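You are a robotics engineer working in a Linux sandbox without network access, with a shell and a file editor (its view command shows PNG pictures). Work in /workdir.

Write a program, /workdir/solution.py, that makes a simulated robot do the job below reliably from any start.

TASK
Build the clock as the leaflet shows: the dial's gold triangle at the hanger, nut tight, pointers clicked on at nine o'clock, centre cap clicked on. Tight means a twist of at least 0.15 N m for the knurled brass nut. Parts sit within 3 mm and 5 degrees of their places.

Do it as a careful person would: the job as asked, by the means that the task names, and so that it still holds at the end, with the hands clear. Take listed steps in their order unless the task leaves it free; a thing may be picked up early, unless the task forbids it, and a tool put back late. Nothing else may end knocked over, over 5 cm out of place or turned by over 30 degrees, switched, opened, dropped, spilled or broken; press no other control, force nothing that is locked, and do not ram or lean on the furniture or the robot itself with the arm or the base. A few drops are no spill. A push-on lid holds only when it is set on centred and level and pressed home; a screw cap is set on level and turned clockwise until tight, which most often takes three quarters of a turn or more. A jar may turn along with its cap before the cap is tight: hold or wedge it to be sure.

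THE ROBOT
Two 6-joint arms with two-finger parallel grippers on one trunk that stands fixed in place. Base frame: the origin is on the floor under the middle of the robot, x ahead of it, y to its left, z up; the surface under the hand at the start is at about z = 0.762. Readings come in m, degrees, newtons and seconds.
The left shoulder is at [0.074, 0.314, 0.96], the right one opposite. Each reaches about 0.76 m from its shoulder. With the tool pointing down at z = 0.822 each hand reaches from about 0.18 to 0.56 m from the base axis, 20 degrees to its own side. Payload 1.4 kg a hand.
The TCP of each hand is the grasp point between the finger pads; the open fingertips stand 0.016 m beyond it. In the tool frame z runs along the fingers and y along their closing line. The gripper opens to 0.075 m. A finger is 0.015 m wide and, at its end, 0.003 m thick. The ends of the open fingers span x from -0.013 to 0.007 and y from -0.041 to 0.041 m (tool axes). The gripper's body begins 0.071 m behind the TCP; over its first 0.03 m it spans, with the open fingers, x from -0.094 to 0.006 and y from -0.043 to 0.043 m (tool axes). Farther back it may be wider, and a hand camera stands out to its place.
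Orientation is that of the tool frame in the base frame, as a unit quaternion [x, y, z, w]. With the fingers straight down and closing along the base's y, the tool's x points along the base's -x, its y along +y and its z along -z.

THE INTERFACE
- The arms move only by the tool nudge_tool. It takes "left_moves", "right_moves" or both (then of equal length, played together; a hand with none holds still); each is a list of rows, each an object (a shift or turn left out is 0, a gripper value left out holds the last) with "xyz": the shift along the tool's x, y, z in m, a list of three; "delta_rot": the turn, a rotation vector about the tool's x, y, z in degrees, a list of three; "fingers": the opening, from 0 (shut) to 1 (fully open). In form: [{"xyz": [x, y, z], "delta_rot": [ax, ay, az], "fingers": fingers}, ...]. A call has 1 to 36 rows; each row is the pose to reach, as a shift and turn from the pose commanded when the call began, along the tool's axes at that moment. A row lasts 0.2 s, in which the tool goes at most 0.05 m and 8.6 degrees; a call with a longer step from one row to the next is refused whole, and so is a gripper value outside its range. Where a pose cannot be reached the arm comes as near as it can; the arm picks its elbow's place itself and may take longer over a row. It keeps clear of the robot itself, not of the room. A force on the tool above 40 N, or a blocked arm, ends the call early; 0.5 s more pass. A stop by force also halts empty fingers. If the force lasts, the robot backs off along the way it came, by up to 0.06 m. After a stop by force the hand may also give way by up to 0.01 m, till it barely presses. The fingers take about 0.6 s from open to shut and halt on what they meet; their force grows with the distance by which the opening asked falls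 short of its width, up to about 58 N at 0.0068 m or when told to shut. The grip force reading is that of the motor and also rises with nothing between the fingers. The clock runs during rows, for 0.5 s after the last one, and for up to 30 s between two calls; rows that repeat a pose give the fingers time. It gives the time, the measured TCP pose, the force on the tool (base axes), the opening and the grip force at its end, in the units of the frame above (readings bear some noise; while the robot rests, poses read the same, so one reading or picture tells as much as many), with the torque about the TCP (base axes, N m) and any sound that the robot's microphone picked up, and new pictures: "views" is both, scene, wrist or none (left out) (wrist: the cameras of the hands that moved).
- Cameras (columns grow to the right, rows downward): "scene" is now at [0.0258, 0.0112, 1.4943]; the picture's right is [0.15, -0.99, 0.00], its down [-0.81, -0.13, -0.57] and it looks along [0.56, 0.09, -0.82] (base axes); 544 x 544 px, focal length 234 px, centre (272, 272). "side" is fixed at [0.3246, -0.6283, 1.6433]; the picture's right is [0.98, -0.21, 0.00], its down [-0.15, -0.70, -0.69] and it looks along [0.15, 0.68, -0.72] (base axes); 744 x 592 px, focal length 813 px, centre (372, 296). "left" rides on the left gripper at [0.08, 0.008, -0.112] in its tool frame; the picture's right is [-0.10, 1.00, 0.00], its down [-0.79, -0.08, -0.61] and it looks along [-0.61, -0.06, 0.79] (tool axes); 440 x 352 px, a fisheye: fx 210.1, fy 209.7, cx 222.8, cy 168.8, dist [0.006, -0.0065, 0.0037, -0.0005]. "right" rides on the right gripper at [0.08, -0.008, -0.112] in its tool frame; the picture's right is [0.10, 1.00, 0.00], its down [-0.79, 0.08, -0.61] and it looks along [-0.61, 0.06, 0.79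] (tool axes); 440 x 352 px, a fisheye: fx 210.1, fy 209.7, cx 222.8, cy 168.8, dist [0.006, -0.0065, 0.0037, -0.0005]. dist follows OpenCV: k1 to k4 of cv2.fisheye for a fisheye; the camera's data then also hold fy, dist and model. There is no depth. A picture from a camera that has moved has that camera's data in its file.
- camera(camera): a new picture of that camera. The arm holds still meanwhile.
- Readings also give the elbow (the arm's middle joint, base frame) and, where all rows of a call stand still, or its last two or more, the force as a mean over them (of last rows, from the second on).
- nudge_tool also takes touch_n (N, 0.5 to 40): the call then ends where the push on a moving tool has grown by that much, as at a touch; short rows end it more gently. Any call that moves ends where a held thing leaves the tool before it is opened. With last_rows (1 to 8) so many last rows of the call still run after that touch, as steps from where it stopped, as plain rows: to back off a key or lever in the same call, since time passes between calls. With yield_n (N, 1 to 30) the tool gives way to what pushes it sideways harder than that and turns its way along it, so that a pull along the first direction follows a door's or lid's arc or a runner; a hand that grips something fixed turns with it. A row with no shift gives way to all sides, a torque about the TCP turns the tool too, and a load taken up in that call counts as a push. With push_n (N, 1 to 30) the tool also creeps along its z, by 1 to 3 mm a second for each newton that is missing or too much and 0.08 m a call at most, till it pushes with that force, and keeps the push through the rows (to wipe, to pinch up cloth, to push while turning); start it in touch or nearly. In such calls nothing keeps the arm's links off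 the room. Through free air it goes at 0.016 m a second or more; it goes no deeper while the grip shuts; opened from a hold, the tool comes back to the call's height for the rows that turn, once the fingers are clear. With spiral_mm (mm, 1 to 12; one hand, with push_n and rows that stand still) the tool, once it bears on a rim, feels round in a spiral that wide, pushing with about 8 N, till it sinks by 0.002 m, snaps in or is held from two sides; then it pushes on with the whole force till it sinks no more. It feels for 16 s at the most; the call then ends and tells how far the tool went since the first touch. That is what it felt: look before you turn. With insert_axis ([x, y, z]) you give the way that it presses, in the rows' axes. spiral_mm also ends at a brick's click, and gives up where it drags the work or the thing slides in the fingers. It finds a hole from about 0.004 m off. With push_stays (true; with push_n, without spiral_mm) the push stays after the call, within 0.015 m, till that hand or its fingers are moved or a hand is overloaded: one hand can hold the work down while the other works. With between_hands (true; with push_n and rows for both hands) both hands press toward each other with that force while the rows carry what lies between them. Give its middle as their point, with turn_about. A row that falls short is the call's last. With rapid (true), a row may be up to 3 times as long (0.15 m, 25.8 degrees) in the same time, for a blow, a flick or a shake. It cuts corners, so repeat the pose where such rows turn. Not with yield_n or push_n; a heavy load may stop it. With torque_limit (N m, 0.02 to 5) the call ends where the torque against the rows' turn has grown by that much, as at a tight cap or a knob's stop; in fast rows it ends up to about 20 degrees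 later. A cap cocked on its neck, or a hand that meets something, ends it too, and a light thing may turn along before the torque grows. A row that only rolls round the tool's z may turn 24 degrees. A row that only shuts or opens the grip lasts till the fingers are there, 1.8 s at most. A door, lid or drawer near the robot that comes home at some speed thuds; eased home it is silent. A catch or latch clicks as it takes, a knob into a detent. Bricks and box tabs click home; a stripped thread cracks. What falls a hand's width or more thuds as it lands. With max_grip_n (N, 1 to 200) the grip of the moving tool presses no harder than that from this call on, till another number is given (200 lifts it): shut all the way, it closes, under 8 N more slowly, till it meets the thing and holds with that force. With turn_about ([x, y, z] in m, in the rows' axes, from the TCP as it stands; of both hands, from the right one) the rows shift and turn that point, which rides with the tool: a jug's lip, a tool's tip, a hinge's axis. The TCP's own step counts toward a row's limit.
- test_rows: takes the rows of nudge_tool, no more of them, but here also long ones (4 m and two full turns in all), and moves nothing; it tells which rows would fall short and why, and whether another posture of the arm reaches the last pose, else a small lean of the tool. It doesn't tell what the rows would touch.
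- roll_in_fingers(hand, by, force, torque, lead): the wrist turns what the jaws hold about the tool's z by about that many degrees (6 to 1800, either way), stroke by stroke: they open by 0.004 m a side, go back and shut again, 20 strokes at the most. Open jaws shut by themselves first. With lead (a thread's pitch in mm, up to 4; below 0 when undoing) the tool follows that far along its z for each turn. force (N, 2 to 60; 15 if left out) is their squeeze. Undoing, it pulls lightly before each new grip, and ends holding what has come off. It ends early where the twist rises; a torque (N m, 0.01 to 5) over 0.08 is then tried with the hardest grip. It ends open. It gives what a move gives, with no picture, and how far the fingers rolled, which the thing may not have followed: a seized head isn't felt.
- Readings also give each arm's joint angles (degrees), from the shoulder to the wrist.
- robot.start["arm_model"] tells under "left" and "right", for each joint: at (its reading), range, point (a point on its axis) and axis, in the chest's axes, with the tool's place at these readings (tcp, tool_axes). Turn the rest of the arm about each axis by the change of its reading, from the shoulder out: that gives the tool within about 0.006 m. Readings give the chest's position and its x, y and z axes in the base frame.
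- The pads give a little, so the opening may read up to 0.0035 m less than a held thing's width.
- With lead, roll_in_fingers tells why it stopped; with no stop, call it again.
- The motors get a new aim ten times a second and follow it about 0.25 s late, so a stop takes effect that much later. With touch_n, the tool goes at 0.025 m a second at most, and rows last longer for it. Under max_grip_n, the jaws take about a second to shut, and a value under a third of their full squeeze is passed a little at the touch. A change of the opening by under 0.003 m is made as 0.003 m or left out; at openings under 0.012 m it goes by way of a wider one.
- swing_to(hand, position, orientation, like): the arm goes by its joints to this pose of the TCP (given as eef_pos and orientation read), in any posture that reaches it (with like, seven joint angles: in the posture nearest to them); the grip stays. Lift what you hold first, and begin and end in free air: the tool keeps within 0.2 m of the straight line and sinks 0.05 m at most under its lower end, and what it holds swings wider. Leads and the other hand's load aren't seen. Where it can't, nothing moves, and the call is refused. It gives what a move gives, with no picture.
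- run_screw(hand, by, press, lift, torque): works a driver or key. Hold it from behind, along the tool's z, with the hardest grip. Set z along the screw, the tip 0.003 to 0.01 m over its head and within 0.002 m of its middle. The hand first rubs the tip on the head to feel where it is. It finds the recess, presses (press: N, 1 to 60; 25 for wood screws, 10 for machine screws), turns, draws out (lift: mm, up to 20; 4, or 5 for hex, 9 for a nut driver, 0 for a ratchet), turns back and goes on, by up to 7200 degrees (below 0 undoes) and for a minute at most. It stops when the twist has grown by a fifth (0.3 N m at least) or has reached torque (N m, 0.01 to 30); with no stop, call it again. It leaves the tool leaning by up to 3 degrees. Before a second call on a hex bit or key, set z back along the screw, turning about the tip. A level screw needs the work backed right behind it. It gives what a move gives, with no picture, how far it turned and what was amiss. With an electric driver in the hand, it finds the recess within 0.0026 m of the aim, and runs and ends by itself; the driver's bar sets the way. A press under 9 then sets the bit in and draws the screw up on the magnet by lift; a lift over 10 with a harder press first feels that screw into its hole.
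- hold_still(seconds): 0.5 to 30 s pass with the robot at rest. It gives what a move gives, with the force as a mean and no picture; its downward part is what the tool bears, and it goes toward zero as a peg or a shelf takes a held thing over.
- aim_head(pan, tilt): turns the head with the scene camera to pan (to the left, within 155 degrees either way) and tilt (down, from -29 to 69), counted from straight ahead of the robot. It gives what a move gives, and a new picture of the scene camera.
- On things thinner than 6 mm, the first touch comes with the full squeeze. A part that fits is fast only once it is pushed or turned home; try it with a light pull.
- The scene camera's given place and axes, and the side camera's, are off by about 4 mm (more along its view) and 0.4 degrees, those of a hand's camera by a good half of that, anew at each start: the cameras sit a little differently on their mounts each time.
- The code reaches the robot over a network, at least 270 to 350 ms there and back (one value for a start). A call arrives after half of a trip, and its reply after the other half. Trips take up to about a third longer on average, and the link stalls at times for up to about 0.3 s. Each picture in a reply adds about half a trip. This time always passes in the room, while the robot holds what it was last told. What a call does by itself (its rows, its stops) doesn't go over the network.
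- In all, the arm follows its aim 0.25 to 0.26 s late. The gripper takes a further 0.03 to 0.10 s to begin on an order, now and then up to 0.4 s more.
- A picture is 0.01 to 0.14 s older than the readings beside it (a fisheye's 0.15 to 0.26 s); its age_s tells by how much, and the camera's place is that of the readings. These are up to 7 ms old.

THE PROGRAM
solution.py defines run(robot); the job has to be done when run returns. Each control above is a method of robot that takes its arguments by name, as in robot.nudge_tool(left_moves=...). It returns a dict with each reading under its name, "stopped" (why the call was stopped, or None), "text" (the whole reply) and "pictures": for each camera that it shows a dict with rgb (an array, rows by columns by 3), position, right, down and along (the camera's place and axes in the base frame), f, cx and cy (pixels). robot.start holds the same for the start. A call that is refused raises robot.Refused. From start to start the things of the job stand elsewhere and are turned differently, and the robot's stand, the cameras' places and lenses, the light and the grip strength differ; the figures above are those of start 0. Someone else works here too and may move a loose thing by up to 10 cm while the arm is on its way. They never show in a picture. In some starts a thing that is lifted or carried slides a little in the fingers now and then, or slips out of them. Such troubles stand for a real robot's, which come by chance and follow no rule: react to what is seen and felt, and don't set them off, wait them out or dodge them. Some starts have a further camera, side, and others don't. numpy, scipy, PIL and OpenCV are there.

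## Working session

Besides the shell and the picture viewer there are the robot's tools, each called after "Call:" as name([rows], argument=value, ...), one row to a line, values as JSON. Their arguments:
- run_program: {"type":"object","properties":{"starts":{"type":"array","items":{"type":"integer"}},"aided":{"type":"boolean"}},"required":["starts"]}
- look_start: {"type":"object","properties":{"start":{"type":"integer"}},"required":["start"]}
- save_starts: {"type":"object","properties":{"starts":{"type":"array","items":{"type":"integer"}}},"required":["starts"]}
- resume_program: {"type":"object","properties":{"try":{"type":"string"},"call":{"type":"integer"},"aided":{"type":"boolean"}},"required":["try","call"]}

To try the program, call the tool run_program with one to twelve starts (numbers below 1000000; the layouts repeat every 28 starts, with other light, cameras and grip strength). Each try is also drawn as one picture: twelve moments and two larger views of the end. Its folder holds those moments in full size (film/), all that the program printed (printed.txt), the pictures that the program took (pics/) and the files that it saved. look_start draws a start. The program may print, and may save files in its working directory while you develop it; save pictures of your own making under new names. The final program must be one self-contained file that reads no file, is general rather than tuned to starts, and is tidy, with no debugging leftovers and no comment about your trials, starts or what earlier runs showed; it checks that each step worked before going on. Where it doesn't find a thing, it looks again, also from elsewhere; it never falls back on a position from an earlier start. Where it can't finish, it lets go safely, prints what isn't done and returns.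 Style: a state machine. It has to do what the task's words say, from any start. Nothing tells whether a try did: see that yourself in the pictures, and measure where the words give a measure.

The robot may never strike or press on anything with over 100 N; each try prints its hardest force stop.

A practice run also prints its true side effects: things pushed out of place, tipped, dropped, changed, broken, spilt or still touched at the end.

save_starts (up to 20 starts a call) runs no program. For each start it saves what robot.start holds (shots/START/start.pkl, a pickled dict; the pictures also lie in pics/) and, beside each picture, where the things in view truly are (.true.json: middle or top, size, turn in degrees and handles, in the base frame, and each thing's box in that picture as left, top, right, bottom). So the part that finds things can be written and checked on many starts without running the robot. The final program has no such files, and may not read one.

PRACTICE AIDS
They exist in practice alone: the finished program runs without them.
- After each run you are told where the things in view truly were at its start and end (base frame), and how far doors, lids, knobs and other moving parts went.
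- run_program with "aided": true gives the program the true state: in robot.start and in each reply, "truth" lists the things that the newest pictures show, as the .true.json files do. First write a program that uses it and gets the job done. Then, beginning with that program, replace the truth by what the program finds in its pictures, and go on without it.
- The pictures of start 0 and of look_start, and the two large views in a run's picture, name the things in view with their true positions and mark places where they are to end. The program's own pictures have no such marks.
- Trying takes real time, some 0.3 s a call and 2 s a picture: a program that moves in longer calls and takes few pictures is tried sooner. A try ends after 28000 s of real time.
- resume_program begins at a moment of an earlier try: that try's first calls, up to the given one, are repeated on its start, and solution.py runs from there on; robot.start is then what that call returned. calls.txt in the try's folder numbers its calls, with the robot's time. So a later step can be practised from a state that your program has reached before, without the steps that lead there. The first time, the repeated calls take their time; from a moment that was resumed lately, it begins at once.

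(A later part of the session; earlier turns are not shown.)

```bash
cd /workdir && ls && wc -l *.py
```

```text
__pycache__
bundle.py
core.py
e_rub.py
ex.py
kin.py
models.py
mont.py
pics
reach.py
reach2.py
reach3.py
reach4.py
runs
shots
solution.py
start0
t1.py
t10.py
t11.py
t2.py
t3.py
t4.py
t5.py
t6.py
t7.py
t8.py
t9.py
trk.py
trk_old.py
v
vis.py
   39 bundle.py
  258 core.py
   22 e_rub.py
   37 ex.py
   37 kin.py
   41 models.py
   17 mont.py
   16 reach.py
   19 reach2.py
   13 reach3.py
   15 reach4.py
   16 solution.py
   34 t1.py
    7 t10.py
   10 t11.py
   30 t2.py
   19 t3.py
   19 t4.py
   29 t5.py
   25 t6.py
   12 t7.py
   12 t8.py
   12 t9.py
  145 trk.py
  144 trk_old.py
   28 vis.py
 1056 total
```

```bash
cd /workdir && cat core.py
```

```text
import numpy as np, pickle, cv2
from kin import *
from models import *
np.set_printoptions(precision=1,suppress=True,linewidth=190)
UP=np.array([0,0,1.])
CORNER=np.array([.006,0,.016])
def twist(A,B): return np.r_[A[:3,3]-B[:3,3],m2rv(A[:3,:3]@B[:3,:3].T)]
def shifted(T,x): return frame(T[:3,3]+x[:3],rv2m(x[3:])@T[:3,:3] if len(x)>3 else T[:3,:3])
def yaw(T): return np.degrees(np.arctan2(T[1,0],T[0,0]))
def mm(x): return np.r_[x[:3]*1e3,np.degrees(x[3:])]
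GAP=np.array([.17,0,0,0,.12,.12]); FLEX=np.array([.0,.035,.035,.035,0,0]); KICK=np.array([.62,2.2,1.4,1.5,1.25,1.1]); YIELD=np.array([.5,.7,.9,.35,.45,.45]); COST=np.array([.0008,.002,.003,.0004,.0005,.001])
class Fail(Exception): pass
class Thing:
    def __init__(s,name,solids,T,index): s.name,s.solids,s.T,s.index=name,solids,T,index
class Arm:
    def __init__(s,w,side,start,index):
        s.w,s.side,s.index=w,side,index; s.chain=Chain(start,side); s.sign=1 if side=='left' else -1
        s.offset=np.zeros(6); s.bias=np.zeros(6); s.read(start); s.command=s.q.copy(); s.aim=frame(*s.chain.fk(s.q))
        s.band=np.array([.45,1.5,.9,1.4,.95,.85]); s.centre=np.zeros(6); s.cam=inv(s.reading)@Shot(start['pictures'][side]).T
    def read(s,r):
        p,R=pose(r,s.side); q=joints(r,s.side); p1,_,J,_=s.chain.fk(q,True); J=J[:3]*np.pi/180
        s.q=q+J.T@np.linalg.solve(J@J.T+np.eye(3)*(.0001/.03)**2,p-p1); s.reading=frame(p,R)
        s.width=r[s.side+'_gripper_width']; s.force=np.array(r[s.side+'_force']); s.torque=np.array(r[s.side+'_ft_torque']); s.grip=r[s.side+'_grip_force']
    def model(s,q): return frame(*s.chain.fk(q+s.offset))
    @property
    def link(s): d=s.command-s.q; return s.q-GAP*np.clip(d/.08,-1,1)-FLEX*d
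    @property
    def pose(s): return shifted(s.model(s.link),s.bias)
    def creep(s,T,point=np.zeros(3),tol=.0003,step=.0015,tries=25,most=1.6,log=False):
        if not hasattr(s,'kick'): s.kick=np.array([[.62,2.2,1.4,1.5,1.25,1.1]]*2)
        goal=app(T,point)
        for n in range(tries):
            P=s.pose; e=goal-app(P,point); rot=m2rv(T[:3,:3]@P[:3,:3].T)
            if log: print('    creep',n,e*1e3,np.degrees(rot),s.force,end='')
            if (np.abs(e)<tol).all(): break
            J=s.jac(); J[:3]+=np.cross(J[3:].T,P[:3,:3]@point).T; J*=np.pi/180
            e=e*min(1,step/np.linalg.norm(e)); wr=.004
            A=np.vstack([J[:3],wr*J[3:],np.diag(COST)]); dq=np.linalg.lstsq(A,np.r_[e,wr*rot,np.zeros(6)],rcond=None)[0]
            lever=np.linalg.norm(J[:3],axis=0); go=np.abs(dq)*lever>.4*np.min(tol); go[np.argmax(np.abs(dq)*lever)]=True
            way=np.sign(dq); i=((way>0)*1,np.arange(6)); before=s.link; size=s.kick[i]+np.abs(dq)/YIELD
            s.play([np.where(go,before+way*size,s.command),np.where(go,before+dq+way*.3*s.kick[i],s.command)])
            got=(s.link-before)*way; short=np.abs(dq)-got
            adj=np.clip(.7*short/YIELD+np.where(got<.25*np.abs(dq),.04*KICK,0),-.15*KICK,.15*KICK)
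            s.kick[i]=np.clip(s.kick[i]+np.where(go,adj,0),.5*KICK,most*KICK)
            if log: print(' want',np.round(dq*go*100).astype(int),'got',np.round(got*way*100).astype(int))
        if log: print('\n    kick',np.round(s.kick,2).tolist())
        return goal-app(s.pose,point),n
    def jac(s,q=None): return s.chain.fk((s.q if q is None else q)+s.offset,True)[2]
    def solve(s,T,q0=None):
        G=shifted(T,-s.bias); q,e=s.chain.ik(G[:3,3],G[:3,:3],(s.q if q0 is None else q0)+s.offset,clip=False); q=q-s.offset
        if e>1e-4 or (q<s.chain.rng[:,0]).any() or (q>s.chain.rng[:,1]).any(): raise Fail(f'{s.side} cannot reach {T[:3,3]*1e3} {q}')
        return q
    def radial(s,p): return np.degrees(np.arctan2(p[1]-.3*s.sign,p[0]-.06))
    def swing(s,T,fingers=None):
        q=s.solve(T,np.array([-s.radial(T[:3,3]),40,90,30,90,0.])); p,R=s.chain.fk(q)
        s.w.call('swing_to',hand=s.side,position=p.tolist(),orientation=Rot.from_matrix(R).as_quat().tolist(),like=np.insert(q,2,0).tolist())
        s.command=q; s.aim=frame(p,R); s.play([q]*3,fingers)
    def play(s,qs,fingers=None,**k):
        poses=[]; last=s.aim
        for q in qs:
            T=frame(*s.chain.fk(q)); d=twist(T,last); n=int(max(np.linalg.norm(d[:3])/.045,np.degrees(np.linalg.norm(d[3:]))/8))+1
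            poses+=[shifted(last,d*(i+1)/n) for i in range(n)]; last=T
        for i in range(0,len(poses),36):
            rows=[inv(s.aim)@T for T in poses[i:i+36]]
            rows=[dict(xyz=T[:3,3].tolist(),delta_rot=np.degrees(m2rv(T[:3,:3])).tolist(),**({} if fingers is None else dict(fingers=float(np.clip(fingers/.075,0,1))))) for T in rows]
            r=s.w.call('nudge_tool',**{s.side+'_moves':rows},**k); s.aim=poses[min(i+36,len(poses))-1]
            if r['stopped']: s.aim=s.reading.copy(); s.command=s.q.copy(); return r
        s.command=np.array(qs[-1]); return r
    def follow(s,path,fingers=None,extra=0,learn=True,**k):
        q=s.q; qs=[]
        for T in path: q=s.solve(T,q); qs.append(q)
        return s.track(qs,fingers,extra,learn,**k)
    def track(s,qs,fingers=None,extra=0,learn=True,**k):
        lag=np.clip(s.command-s.q-s.centre,-s.band,s.band); cs=[]; q0=s.q; last=s.q
        for i,q in enumerate(qs):
            lag=np.clip(lag+(q-last)*s.band/.06,-s.band,s.band)
            if i==0: cs.append(q0+s.centre+lag+extra)
            cs.append(q+s.centre+lag+extra); last=q
        r=s.play(cs+[cs[-1]],fingers,**k)
        if learn and not r['stopped']:
            way=np.sign(lag); sure=(np.abs(lag)>=s.band-1e-9)&((s.q-q0)*way>.25); miss=np.clip(qs[-1]-s.q,-1,1)
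            stuck=(np.abs(lag)>=s.band-1e-9)&~sure&(miss*way>.15)
            s.centre+=np.where(sure|stuck,.3*miss,0); s.band+=np.where(sure|stuck,.3*miss*way,0)
            s.w.dbg('   miss',np.round(miss,2),'band',np.round(s.band,2),'c',np.round(s.centre,2))
        return r
    def line(s,T,step=.015,turn=5,start=None):
        A=s.pose if start is None else start; d=twist(T,A); n=int(max(np.linalg.norm(d[:3])/step,np.degrees(np.linalg.norm(d[3:]))/turn))+1
        return [shifted(A,d*(i+1)/n) for i in range(n)]
    def move(s,T,fingers=None,step=.015,**k): return s.follow(s.line(T,step),fingers,**k)
    def relax(s,fingers=None,n=2,**k): return s.play([s.q+s.centre]*n,fingers,**k)
    def look(s): return Shot(s.w.call('camera',camera=s.side)['pictures'][s.side])
    def fingers(s): return [(g,inv(s.cam)) for g in gripper(round(s.width,4))]
class World:
    def __init__(s,robot):
        s.robot=robot; s.calls=0; s.reply=robot.start; s.arms=[]; s.things={}; s.verbose=False; s.nimg=0
        s.left,s.right=s.arms=[Arm(s,h,robot.start,6*i) for i,h in enumerate(('left','right'))]
        s.cov=np.diag(np.r_[[np.radians(2.5)]*12,[.006,.006,.001,.04]*3]**2)
    def __getstate__(s): return {k:v for k,v in s.__dict__.items() if k!='robot'}
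    def dbg(s,*a):
        if s.verbose: print(*a)
    def call(s,name,**k):
        r=getattr(s.robot,name)(**k); s.calls+=1
        if name!='camera':
            s.reply=r
            for a in s.arms: a.read(r)
            if r.get('stopped'): print('STOP',s.calls,r['stopped'])
            for key in r:
                if key not in s.robot.start and key not in('stopped','pictures','truth') and 'allow' not in key and 'mean' not in key and 'so far' not in key: print('   +',s.calls,key,r[key])
        return r
    def add(s,name,solids,T): s.things[name]=Thing(name,solids,T,12+4*len(s.things)); return s.things[name]
    def around(s,arm,skip):
        C=inv(arm.pose@arm.cam); return [(g,C@t.T) for t in s.things.values() if t is not skip for g in t.solids if g.size>.03]
    def sight(s,arm,thing,shot=None,search=0,others=(),solids=None,sig=(.004,2),quiet=False):
        shot=shot or arm.look(); T=inv(arm.pose@arm.cam)@thing.T; oth=arm.fingers()+list(others)+s.around(arm,thing); tcp=inv(arm.cam)[:3,3]; solids=solids or thing.solids
        if search: T=coarse(shot,solids,T,oth,search,tcp); sig=(.02,8)
        T,info=fit(shot,solids,T,oth,sig=sig,pivot=tcp,marks=getattr(thing,'marks',None)); rel=arm.cam@T
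        s.keep(draw(shot,T,info,2,items=others),thing.name)
        if info['share']<.5: raise Fail(f'{thing.name} not seen {info["share"]}')
        before=twist(thing.T@inv(rel),arm.pose); s.update(arm,thing,rel)
        if not quiet: print(f'  sight {s.calls} {arm.side[0]} {thing.name} {info["share"]:.2f} {info["rms"]:.2f} n{info["n"]} jump',mm(before),*(('bias',mm(arm.bias),'off',arm.offset) if s.verbose else ()))
        return shot
    def update(s,arm,thing,rel):
        E=thing.T@inv(rel); y=twist(E,arm.model(arm.link)); H=np.zeros((6,len(s.cov))); H[:,arm.index:arm.index+6]=arm.jac(); i=thing.index
        H[:3,i:i+3]=-np.eye(3); H[:,i+3]=-np.r_[np.cross(UP,E[:3,3]-thing.T[:3,3]),UP]
        s.cov+=np.diag(np.r_[[np.radians(.03)]*12,[.0001,.0001,0,.001]*3]**2)
        S=H@s.cov@H.T+np.diag(np.r_[[.0015]*3,[np.radians(.4)]*3]**2); K=s.cov@H.T@np.linalg.inv(S); x=K@y; s.cov=s.cov-K@H@s.cov
        for a in s.arms: a.offset=a.offset+np.degrees(x[a.index:a.index+6])
        for t in s.things.values(): t.T=shifted(t.T,np.r_[x[t.index:t.index+3],0,0,x[t.index+3]])
        arm.bias=twist(thing.T@inv(rel),arm.model(arm.link))
    def keep(s,im,tag): s.nimg+=1; cv2.imwrite(f'd{s.calls:03d}_{tag}.jpg',im[:,:,::-1])
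    def save(s,tag): pickle.dump(s,open(f'w_{tag}.pkl','wb')); print('SAVED',tag,'call',s.calls,'clock',s.reply['clock'])
def restore(robot,run,tag):
    import glob; w=pickle.load(open(glob.glob(f'/workdir/runs/{run}*/w_{tag}.pkl')[0],'rb')); w.robot=robot; return w
def held(p,az,tilt,out,depth):
    """tool pose whose lowest finger corner lies depth under p and out nearer the robot"""
    R=lean(az,tilt); return frame(np.asarray(p)-Rz(az)@[out,0,0]-depth*UP-R@CORNER,R)
def truth(r,*names):
    for t in r.get('truth',[]):
        if any(n in t['name'] for n in names): print('   T',t['name'],np.array(t['centre'])*1e3,'yaw',t.get('yaw'),'tilt',t.get('tilt'),{k:v for k,v in t.items() if k not in('name','centre','yaw','tilt','size','box')})
def from_truth(w):
    T={t['name']:t for t in w.robot.start['truth']}
    w.add('holder',holder(),frame([.53,T['gold bottle lid']['centre'][1]+.661,.8195]))
    for name,so,n,off in(('dboard',dboard(),'black rubber spacer',(.05,-.09,0)),('hboard',hboard(),'knurled brass nut',(.05,.075,0))):
        R=Rz(T[n]['yaw']+90); c=np.array(T[n]['centre'])-R@off; c[2]=.748; w.add(name,so,frame(c,R))
def calibrate(w,a):
    a.swing(frame([.30,a.sign*.17,.90],lean(-a.sign*25,-15))); a.move(frame([.27,a.sign*.17,.83],lean(-a.sign*25,-25)))
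    sh=a.look(); a.cam,i=tool_cam(sh,w.reply,a.side); print('cal',a.side,'%.2f %.2f'%(i['share'],i['rms']),a.cam[:3,3]*1e3)

STIFF=np.array([80,80,80,10,10,10.])
def lean_on(a,F,point,torque=(0,0,0)):
    J=a.jac(); return np.degrees(J.T@np.r_[F,np.cross(a.pose[:3,:3]@point,F)+torque]/STIFF)
class Part:
    def __init__(s,name,board,at,r,h,solids,depth,out=.0015,turn=0): s.name,s.board,s.home,s.r,s.h,s.solids,s.depth,s.out=name,board,frame([*at,.009],Rz(turn)),r,h,solids,depth,out
def pointer(c):
    p={**BP,'h0':0}; return [disc(p['hr'],0,.0064,'black'),blade(p,c,np.zeros(2),(1,0))]
PARTS=dict(spacer=Part('spacer','dboard',(.05,-.09),.016,.004,[disc(.0158,0,.0038,'black')],.0025),
 washer=Part('washer','dboard',(-.045,-.09),.011,.002,[disc(.0109,0,.002,'brass')],.003),
 nut=Part('nut','hboard',(.05,.075),.0125,.008,[disc(.0122,0,.0075,'brass')],0),
 hour=Part('hour','hboard',(.05,-.0662),.008,.007,pointer('h'),-.0025,turn=90),
 minute=Part('minute','hboard',(-.0662,-.03),.008,.007,pointer('m'),-.001),
 cap=Part('cap','hboard',(-.0453,.075),.0065,.010,[lathe([(.0063,0)]+[(.0063*np.cos(a),.0066+.0034*np.sin(a)) for a in np.radians([0,25,50,75,89])],'brass',n=24)],0))
def inhand(w,a,part,shot,sig=(.001,3)):
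    T0=inv(a.cam)@a.load; d=unit(T0[:3,3]); pr=np.diag(1/np.r_[[sig[0]]*3,[np.radians(sig[1])]*3]**2); pr[:3,:3]+=np.outer(d,d)/.0001**2
    T,i=fit(shot,part.solids,T0,a.fingers(),basis=pr,reach=(4,3,2,2))
    w.keep(draw(shot,T,i,3)[300:800,400:950],'hand'); new=a.cam@T
    print('  inhand',part.name,'%.2f %.2f n%d'%(i['share'],i['rms'],i['n']),mm(twist(inv(a.load)@new,np.eye(4))),'sd',np.sqrt(np.diag(i['cov']))[:3]*1e3 if 'cov' in i else '')
    return new,i
def pick(w,a,part,az,tilt,grip=20):
    B=w.things[part.board]; goal=lambda dz:held((B.T@part.home)[:3,3]+dz*UP,az,tilt,part.out,part.depth); op=2*part.r+.016
    a.move(goal(.05),fingers=op,step=.025); w.sight(a,B,search=3)
    a.move(goal(.018)); w.sight(a,B)
    for k in range(4):
        a.move(goal(0),step=.006); w.sight(a,B); e=Rz(-az)@(app(a.pose,CORNER)-app(goal(0),CORNER)); print('pick err',e*1e3)
        if (np.abs(e)<[.0012,.002,.0008]).all(): break
    a.relax(0,n=7,max_grip_n=grip); print('closed',a.width,a.grip,a.force)
    sh=w.sight(a,B); a.load=inv(a.pose)@B.T@part.home; print('load',app(inv(a.load),CORNER)*1e3); inhand(w,a,part,sh)
    a.move(shifted(a.pose,.03*UP),step=.005); print('lifted',a.width,a.grip,a.force)
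    a.load,i=inhand(w,a,part,a.look()); truth(w.reply,part.name)

def thread(w,a,P,az,tilt,zs,solids=None):
    H=w.things['holder']
    def goal(z):
        R=lean(az,tilt); return frame(app(H.T,[0,0,z])-R@a.load[:3,3],R)
    def see():
        w.sight(a,H,others=[(s,inv(a.cam)@a.load) for s in P.solids],solids=solids); e=(inv(H.T)@a.pose@a.load)[:3,3]; print('at',e*1e3,a.force); return e
    if zs[0]>.06: a.move(shifted(a.pose,(goal(zs[0])[2,3]-a.pose[2,3])*UP),step=.025)
    for z in zs: a.move(goal(z),step=.025 if z>.06 else .005); see()
def edgewise(c,az,dip,inside=.010):
    R=Rz(az)@Ry(dip)@lean(0,90)@Rz(-90); return frame(np.asarray(c)-Rz(az)@[.075,0,0]+R[:,2]*inside,R)
DIAL=[disc(.075,-.003,.003,'teal',n=90)]
def rectify(shot,T,res=.0005,R=.085):
    g=np.arange(-R,R,res); P=np.stack(np.broadcast_arrays(-g[:,None],-g[None,:],.003),-1); return shot.at(shot.proj(app(T,P)))
def see_dial(w,a,guess,shot=None,others=(),search=0,sig=(.01,6)):
    shot=shot or a.look(); C=a.pose@a.cam; T=inv(C)@guess
    oth=a.fingers()+w.around(a,w.things['dboard'])+[(s,inv(C)@X) for s,X in others]
    if search: T=coarse(shot,DIAL,T,oth,search,T[:3,3])
    T,i=fit(shot,DIAL,T,oth,sig=sig); w.keep(draw(shot,T,i,2),'dial'); w.keep(rectify(shot,T).clip(0,255).astype(np.uint8),'flat')
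    X=C@T; Y=inv(w.things['holder'].T)@X; print('  dial',w.calls,'%.2f %.2f'%(i['share'],i['rms']),'at',Y[:3,3]*1e3,'normal',np.degrees(Y[:2,2])); return X
def dial_angle(shot,T,top=.003):
    """angle of the gold triangle in the frame T (dial -> camera)"""
    a=np.radians(np.arange(0,360,.5)); r=np.arange(.052,.074,.001)[:,None]
    uv=shot.proj(app(T,np.stack(np.broadcast_arrays(r*np.cos(a),r*np.sin(a),top),-1))); c=shot.at(uv); ok=shot.inside(uv)
    gold=np.clip((c[...,0]-c[...,2])/(c.sum(-1)+30)*6,0,1)*ok
    x,y=r*np.cos(a),r*np.sin(a); tri=np.clip(((x-.0535)*.55-np.abs(y))/.001+.5,0,1)*(x>0); dots=sum(np.exp(-((x-.064*np.cos(k*np.pi/6))**2+(y-.064*np.sin(k*np.pi/6))**2)/(2*(.002 if k%3 else .003)**2)) for k in range(1,12))
    m=tri+dots; m=m-m.mean(1,keepdims=True); sc=np.fft.irfft((np.fft.rfft(gold)*np.conj(np.fft.rfft(m))).sum(0)); i=sc.argmax()
    return (np.degrees(a[i])+180)%360-180,sc[i]/(m*m).sum()
def dial_seen(w,a,guess,others=(),search=0):
    sh=a.look(); X=see_dial(w,a,guess,sh,others,search); C=a.pose@a.cam; ang,sc=dial_angle(sh,inv(C)@X); X=X@frame(R=Rz(ang))
    T,i=fit(sh,DIAL,inv(C)@X,a.fingers()+[(s,inv(C)@Y) for s,Y in others],marks=dots(),reach=(3,2,2)); X=C@T; w.keep(draw(sh,T,i,2),'dial'); print('  refined %.2f'%i['share'],(inv(w.things['holder'].T)@X)[:3,3]*1e3,np.degrees(X[:2,2]),end=''); print('  angle %.1f %.2f'%(yaw(inv(w.things['holder'].T)@X),sc)); return X

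def dots(r=.06375,z=.003): return np.array([[r*np.cos(k*np.pi/6),r*np.sin(k*np.pi/6),z] for k in range(1,12)])

def rub(w,a,by):
    H=w.things['holder']; S=H.T[:3,3]; mid=a.radial(S)
    def at(az,r,z=0): return held(S+(.007+z)*UP-Rz(az)@[r,0,0],az,38,.0095,.014)
    a0,a1=mid-by/2,mid+by/2; n=int(abs(by)/3)+2
    a.move(at(a0,.09,.05),fingers=0,step=.025,max_grip_n=10); a.move(at(a0,.085)); a.move(at(a0,.0745),step=.003); print('rub touch',a.force,mm(twist(a.pose,at(a0,.075))))
    ex=lean_on(a,Rz(mid)@[1.5,0,0],CORNER)
    a.follow([at(z,.074) for z in np.linspace(a0,a1,n)],extra=ex,learn=False,views='both'); print('rub end',a.force,mm(twist(a.pose,at(a1,.075)))); truth(w.reply,'clock dial')
    a.move(shifted(a.pose,Rz(a1)@[-.012,0,0]),learn=False); a.move(shifted(a.pose,Rz(a1)@[-.01,0,.05]),views='both'); truth(w.reply,'clock dial')


KICK=np.array([[.95,3.1,1.9,1.6,1.3,1.1],[1.0,2.4,1.5,1.8,1.3,1.1]]); YIELD=np.array([.5,1.2,1.,.5,.45,.45])
def servo(w,a,see,goal,point,tol=.0005,step=.002,tries=25,most=1.35,log=True,js=(0,1,3),az=0):
    """pulses on three joints till point (tool frame) is at goal()"""
    if not hasattr(a,'kick') or a.kick.shape!=(2,6) or not hasattr(a,'k2'): a.kick=KICK.copy(); a.k2=1
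    js=list(js); e=goal()-app(a.pose,point); at=a.link; F=Rz(-az); n=0
    for n in range(tries):
        if (np.abs(F@e)<tol).all(): break
        J=a.jac(); J=(J[:3]+np.cross(J[3:].T,a.pose[:3,:3]@point).T)[:,js]*np.pi/180
        d=F@e; d=np.sign(d)*np.clip(np.abs(d)-.3*np.asarray(tol),0,step); d=F.T@d
        dq=np.zeros(6); dq[js]=np.linalg.solve(J,d); size=np.zeros(6); size[js]=np.abs(dq[js])*np.linalg.norm(J,axis=0); go=(size>np.array([.0002,.0004,1,.0002,.0002,1]))|(size==size.max())
        way=np.sign(dq); i=((way>0)*1,np.arange(6)); amp=a.kick[i]+.8*np.abs(dq)/YIELD; rest=at+(a.kick[1]-a.kick[0])/4
        r=a.play([rest,np.where(go,at+way*amp,rest),rest+dq*go],views='wrist')
        see(Shot(r['pictures'][a.side])); e1=goal()-app(a.pose,point); got=np.zeros(6); got[js]=np.linalg.solve(J,e-e1); e=e1; at=at+got
        moved=got*way>np.array([.02,.04,.04,.05,.05,.05])
        adj=np.where(moved,.4*(amp-got*way/YIELD-a.kick[i]),.4*(amp-a.kick[i])+.03*KICK[i])
        a.kick[i]=np.clip(a.kick[i]+np.where(go,adj,0),.5*KICK[i],most*KICK[i])
        if log: print('    servo',w.calls,'want',np.round(dq*go*100).astype(int)[js],'got',np.round(got*100).astype(int)[js],'amp',np.round(amp*go*100).astype(int)[js],'e',F@e*1e3,'F',a.force)
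    print('  servoed',w.calls,n,F@e*1e3,np.round(a.kick[:,js].ravel()*100).astype(int))
    return e
def pick(w,a,part,az,tilt,grip=20,tol=(.0008,.0006,.0006)):
    B=w.things[part.board]; goal=lambda dz:held((B.T@part.home)[:3,3]+dz*UP,az,tilt,part.out,part.depth); op=2*part.r+.02
    a.move(goal(.04),fingers=op,step=.025); w.sight(a,B,search=3)
    a.move(goal(.016)); w.sight(a,B)
    a.move(goal(.003),step=.004); w.sight(a,B)
    servo(w,a,lambda sh:w.sight(a,B,sh,quiet=True),lambda:app(goal(0),CORNER),CORNER,tol=tol,az=az,log=w.verbose)
    a.play([a.command]*7,0,max_grip_n=grip); print('closed',a.width,a.grip,a.force)
    sh=w.sight(a,B); a.load=inv(a.pose)@B.T@part.home; print('load',app(inv(a.load),CORNER)*1e3); inhand(w,a,part,sh)
    a.move(shifted(a.pose,.03*UP),step=.004); print('lifted',a.width,a.grip,a.force)
    a.load,i=inhand(w,a,part,a.look()); truth(w.reply,part.name)
def hover(w,a,P,R,z,solids=None,tol=(.0004,.0004,.002)):
    H=w.things['holder']; az=a.radial(H.T[:3,3])
    goal=lambda z:frame(app(H.T,[0,0,z])-R@a.load[:3,3],R)
    see=lambda sh=None,q=False,search=0:w.sight(a,H,sh,others=[(s,inv(a.cam)@a.load) for s in P.solids],solids=solids,quiet=q,search=search)
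    a.move(shifted(a.pose,(goal(z+.02)[2,3]-a.pose[2,3])*UP),step=.02); a.move(goal(z+.02),step=.02); see(search=9); a.move(goal(z+.012)); see(); a.move(goal(z+.004),step=.005); see()
    servo(w,a,lambda sh:see(sh,True),lambda:app(H.T,[0,0,z]),a.load[:3,3],tol=tol,az=az,log=w.verbose)
    return see
```

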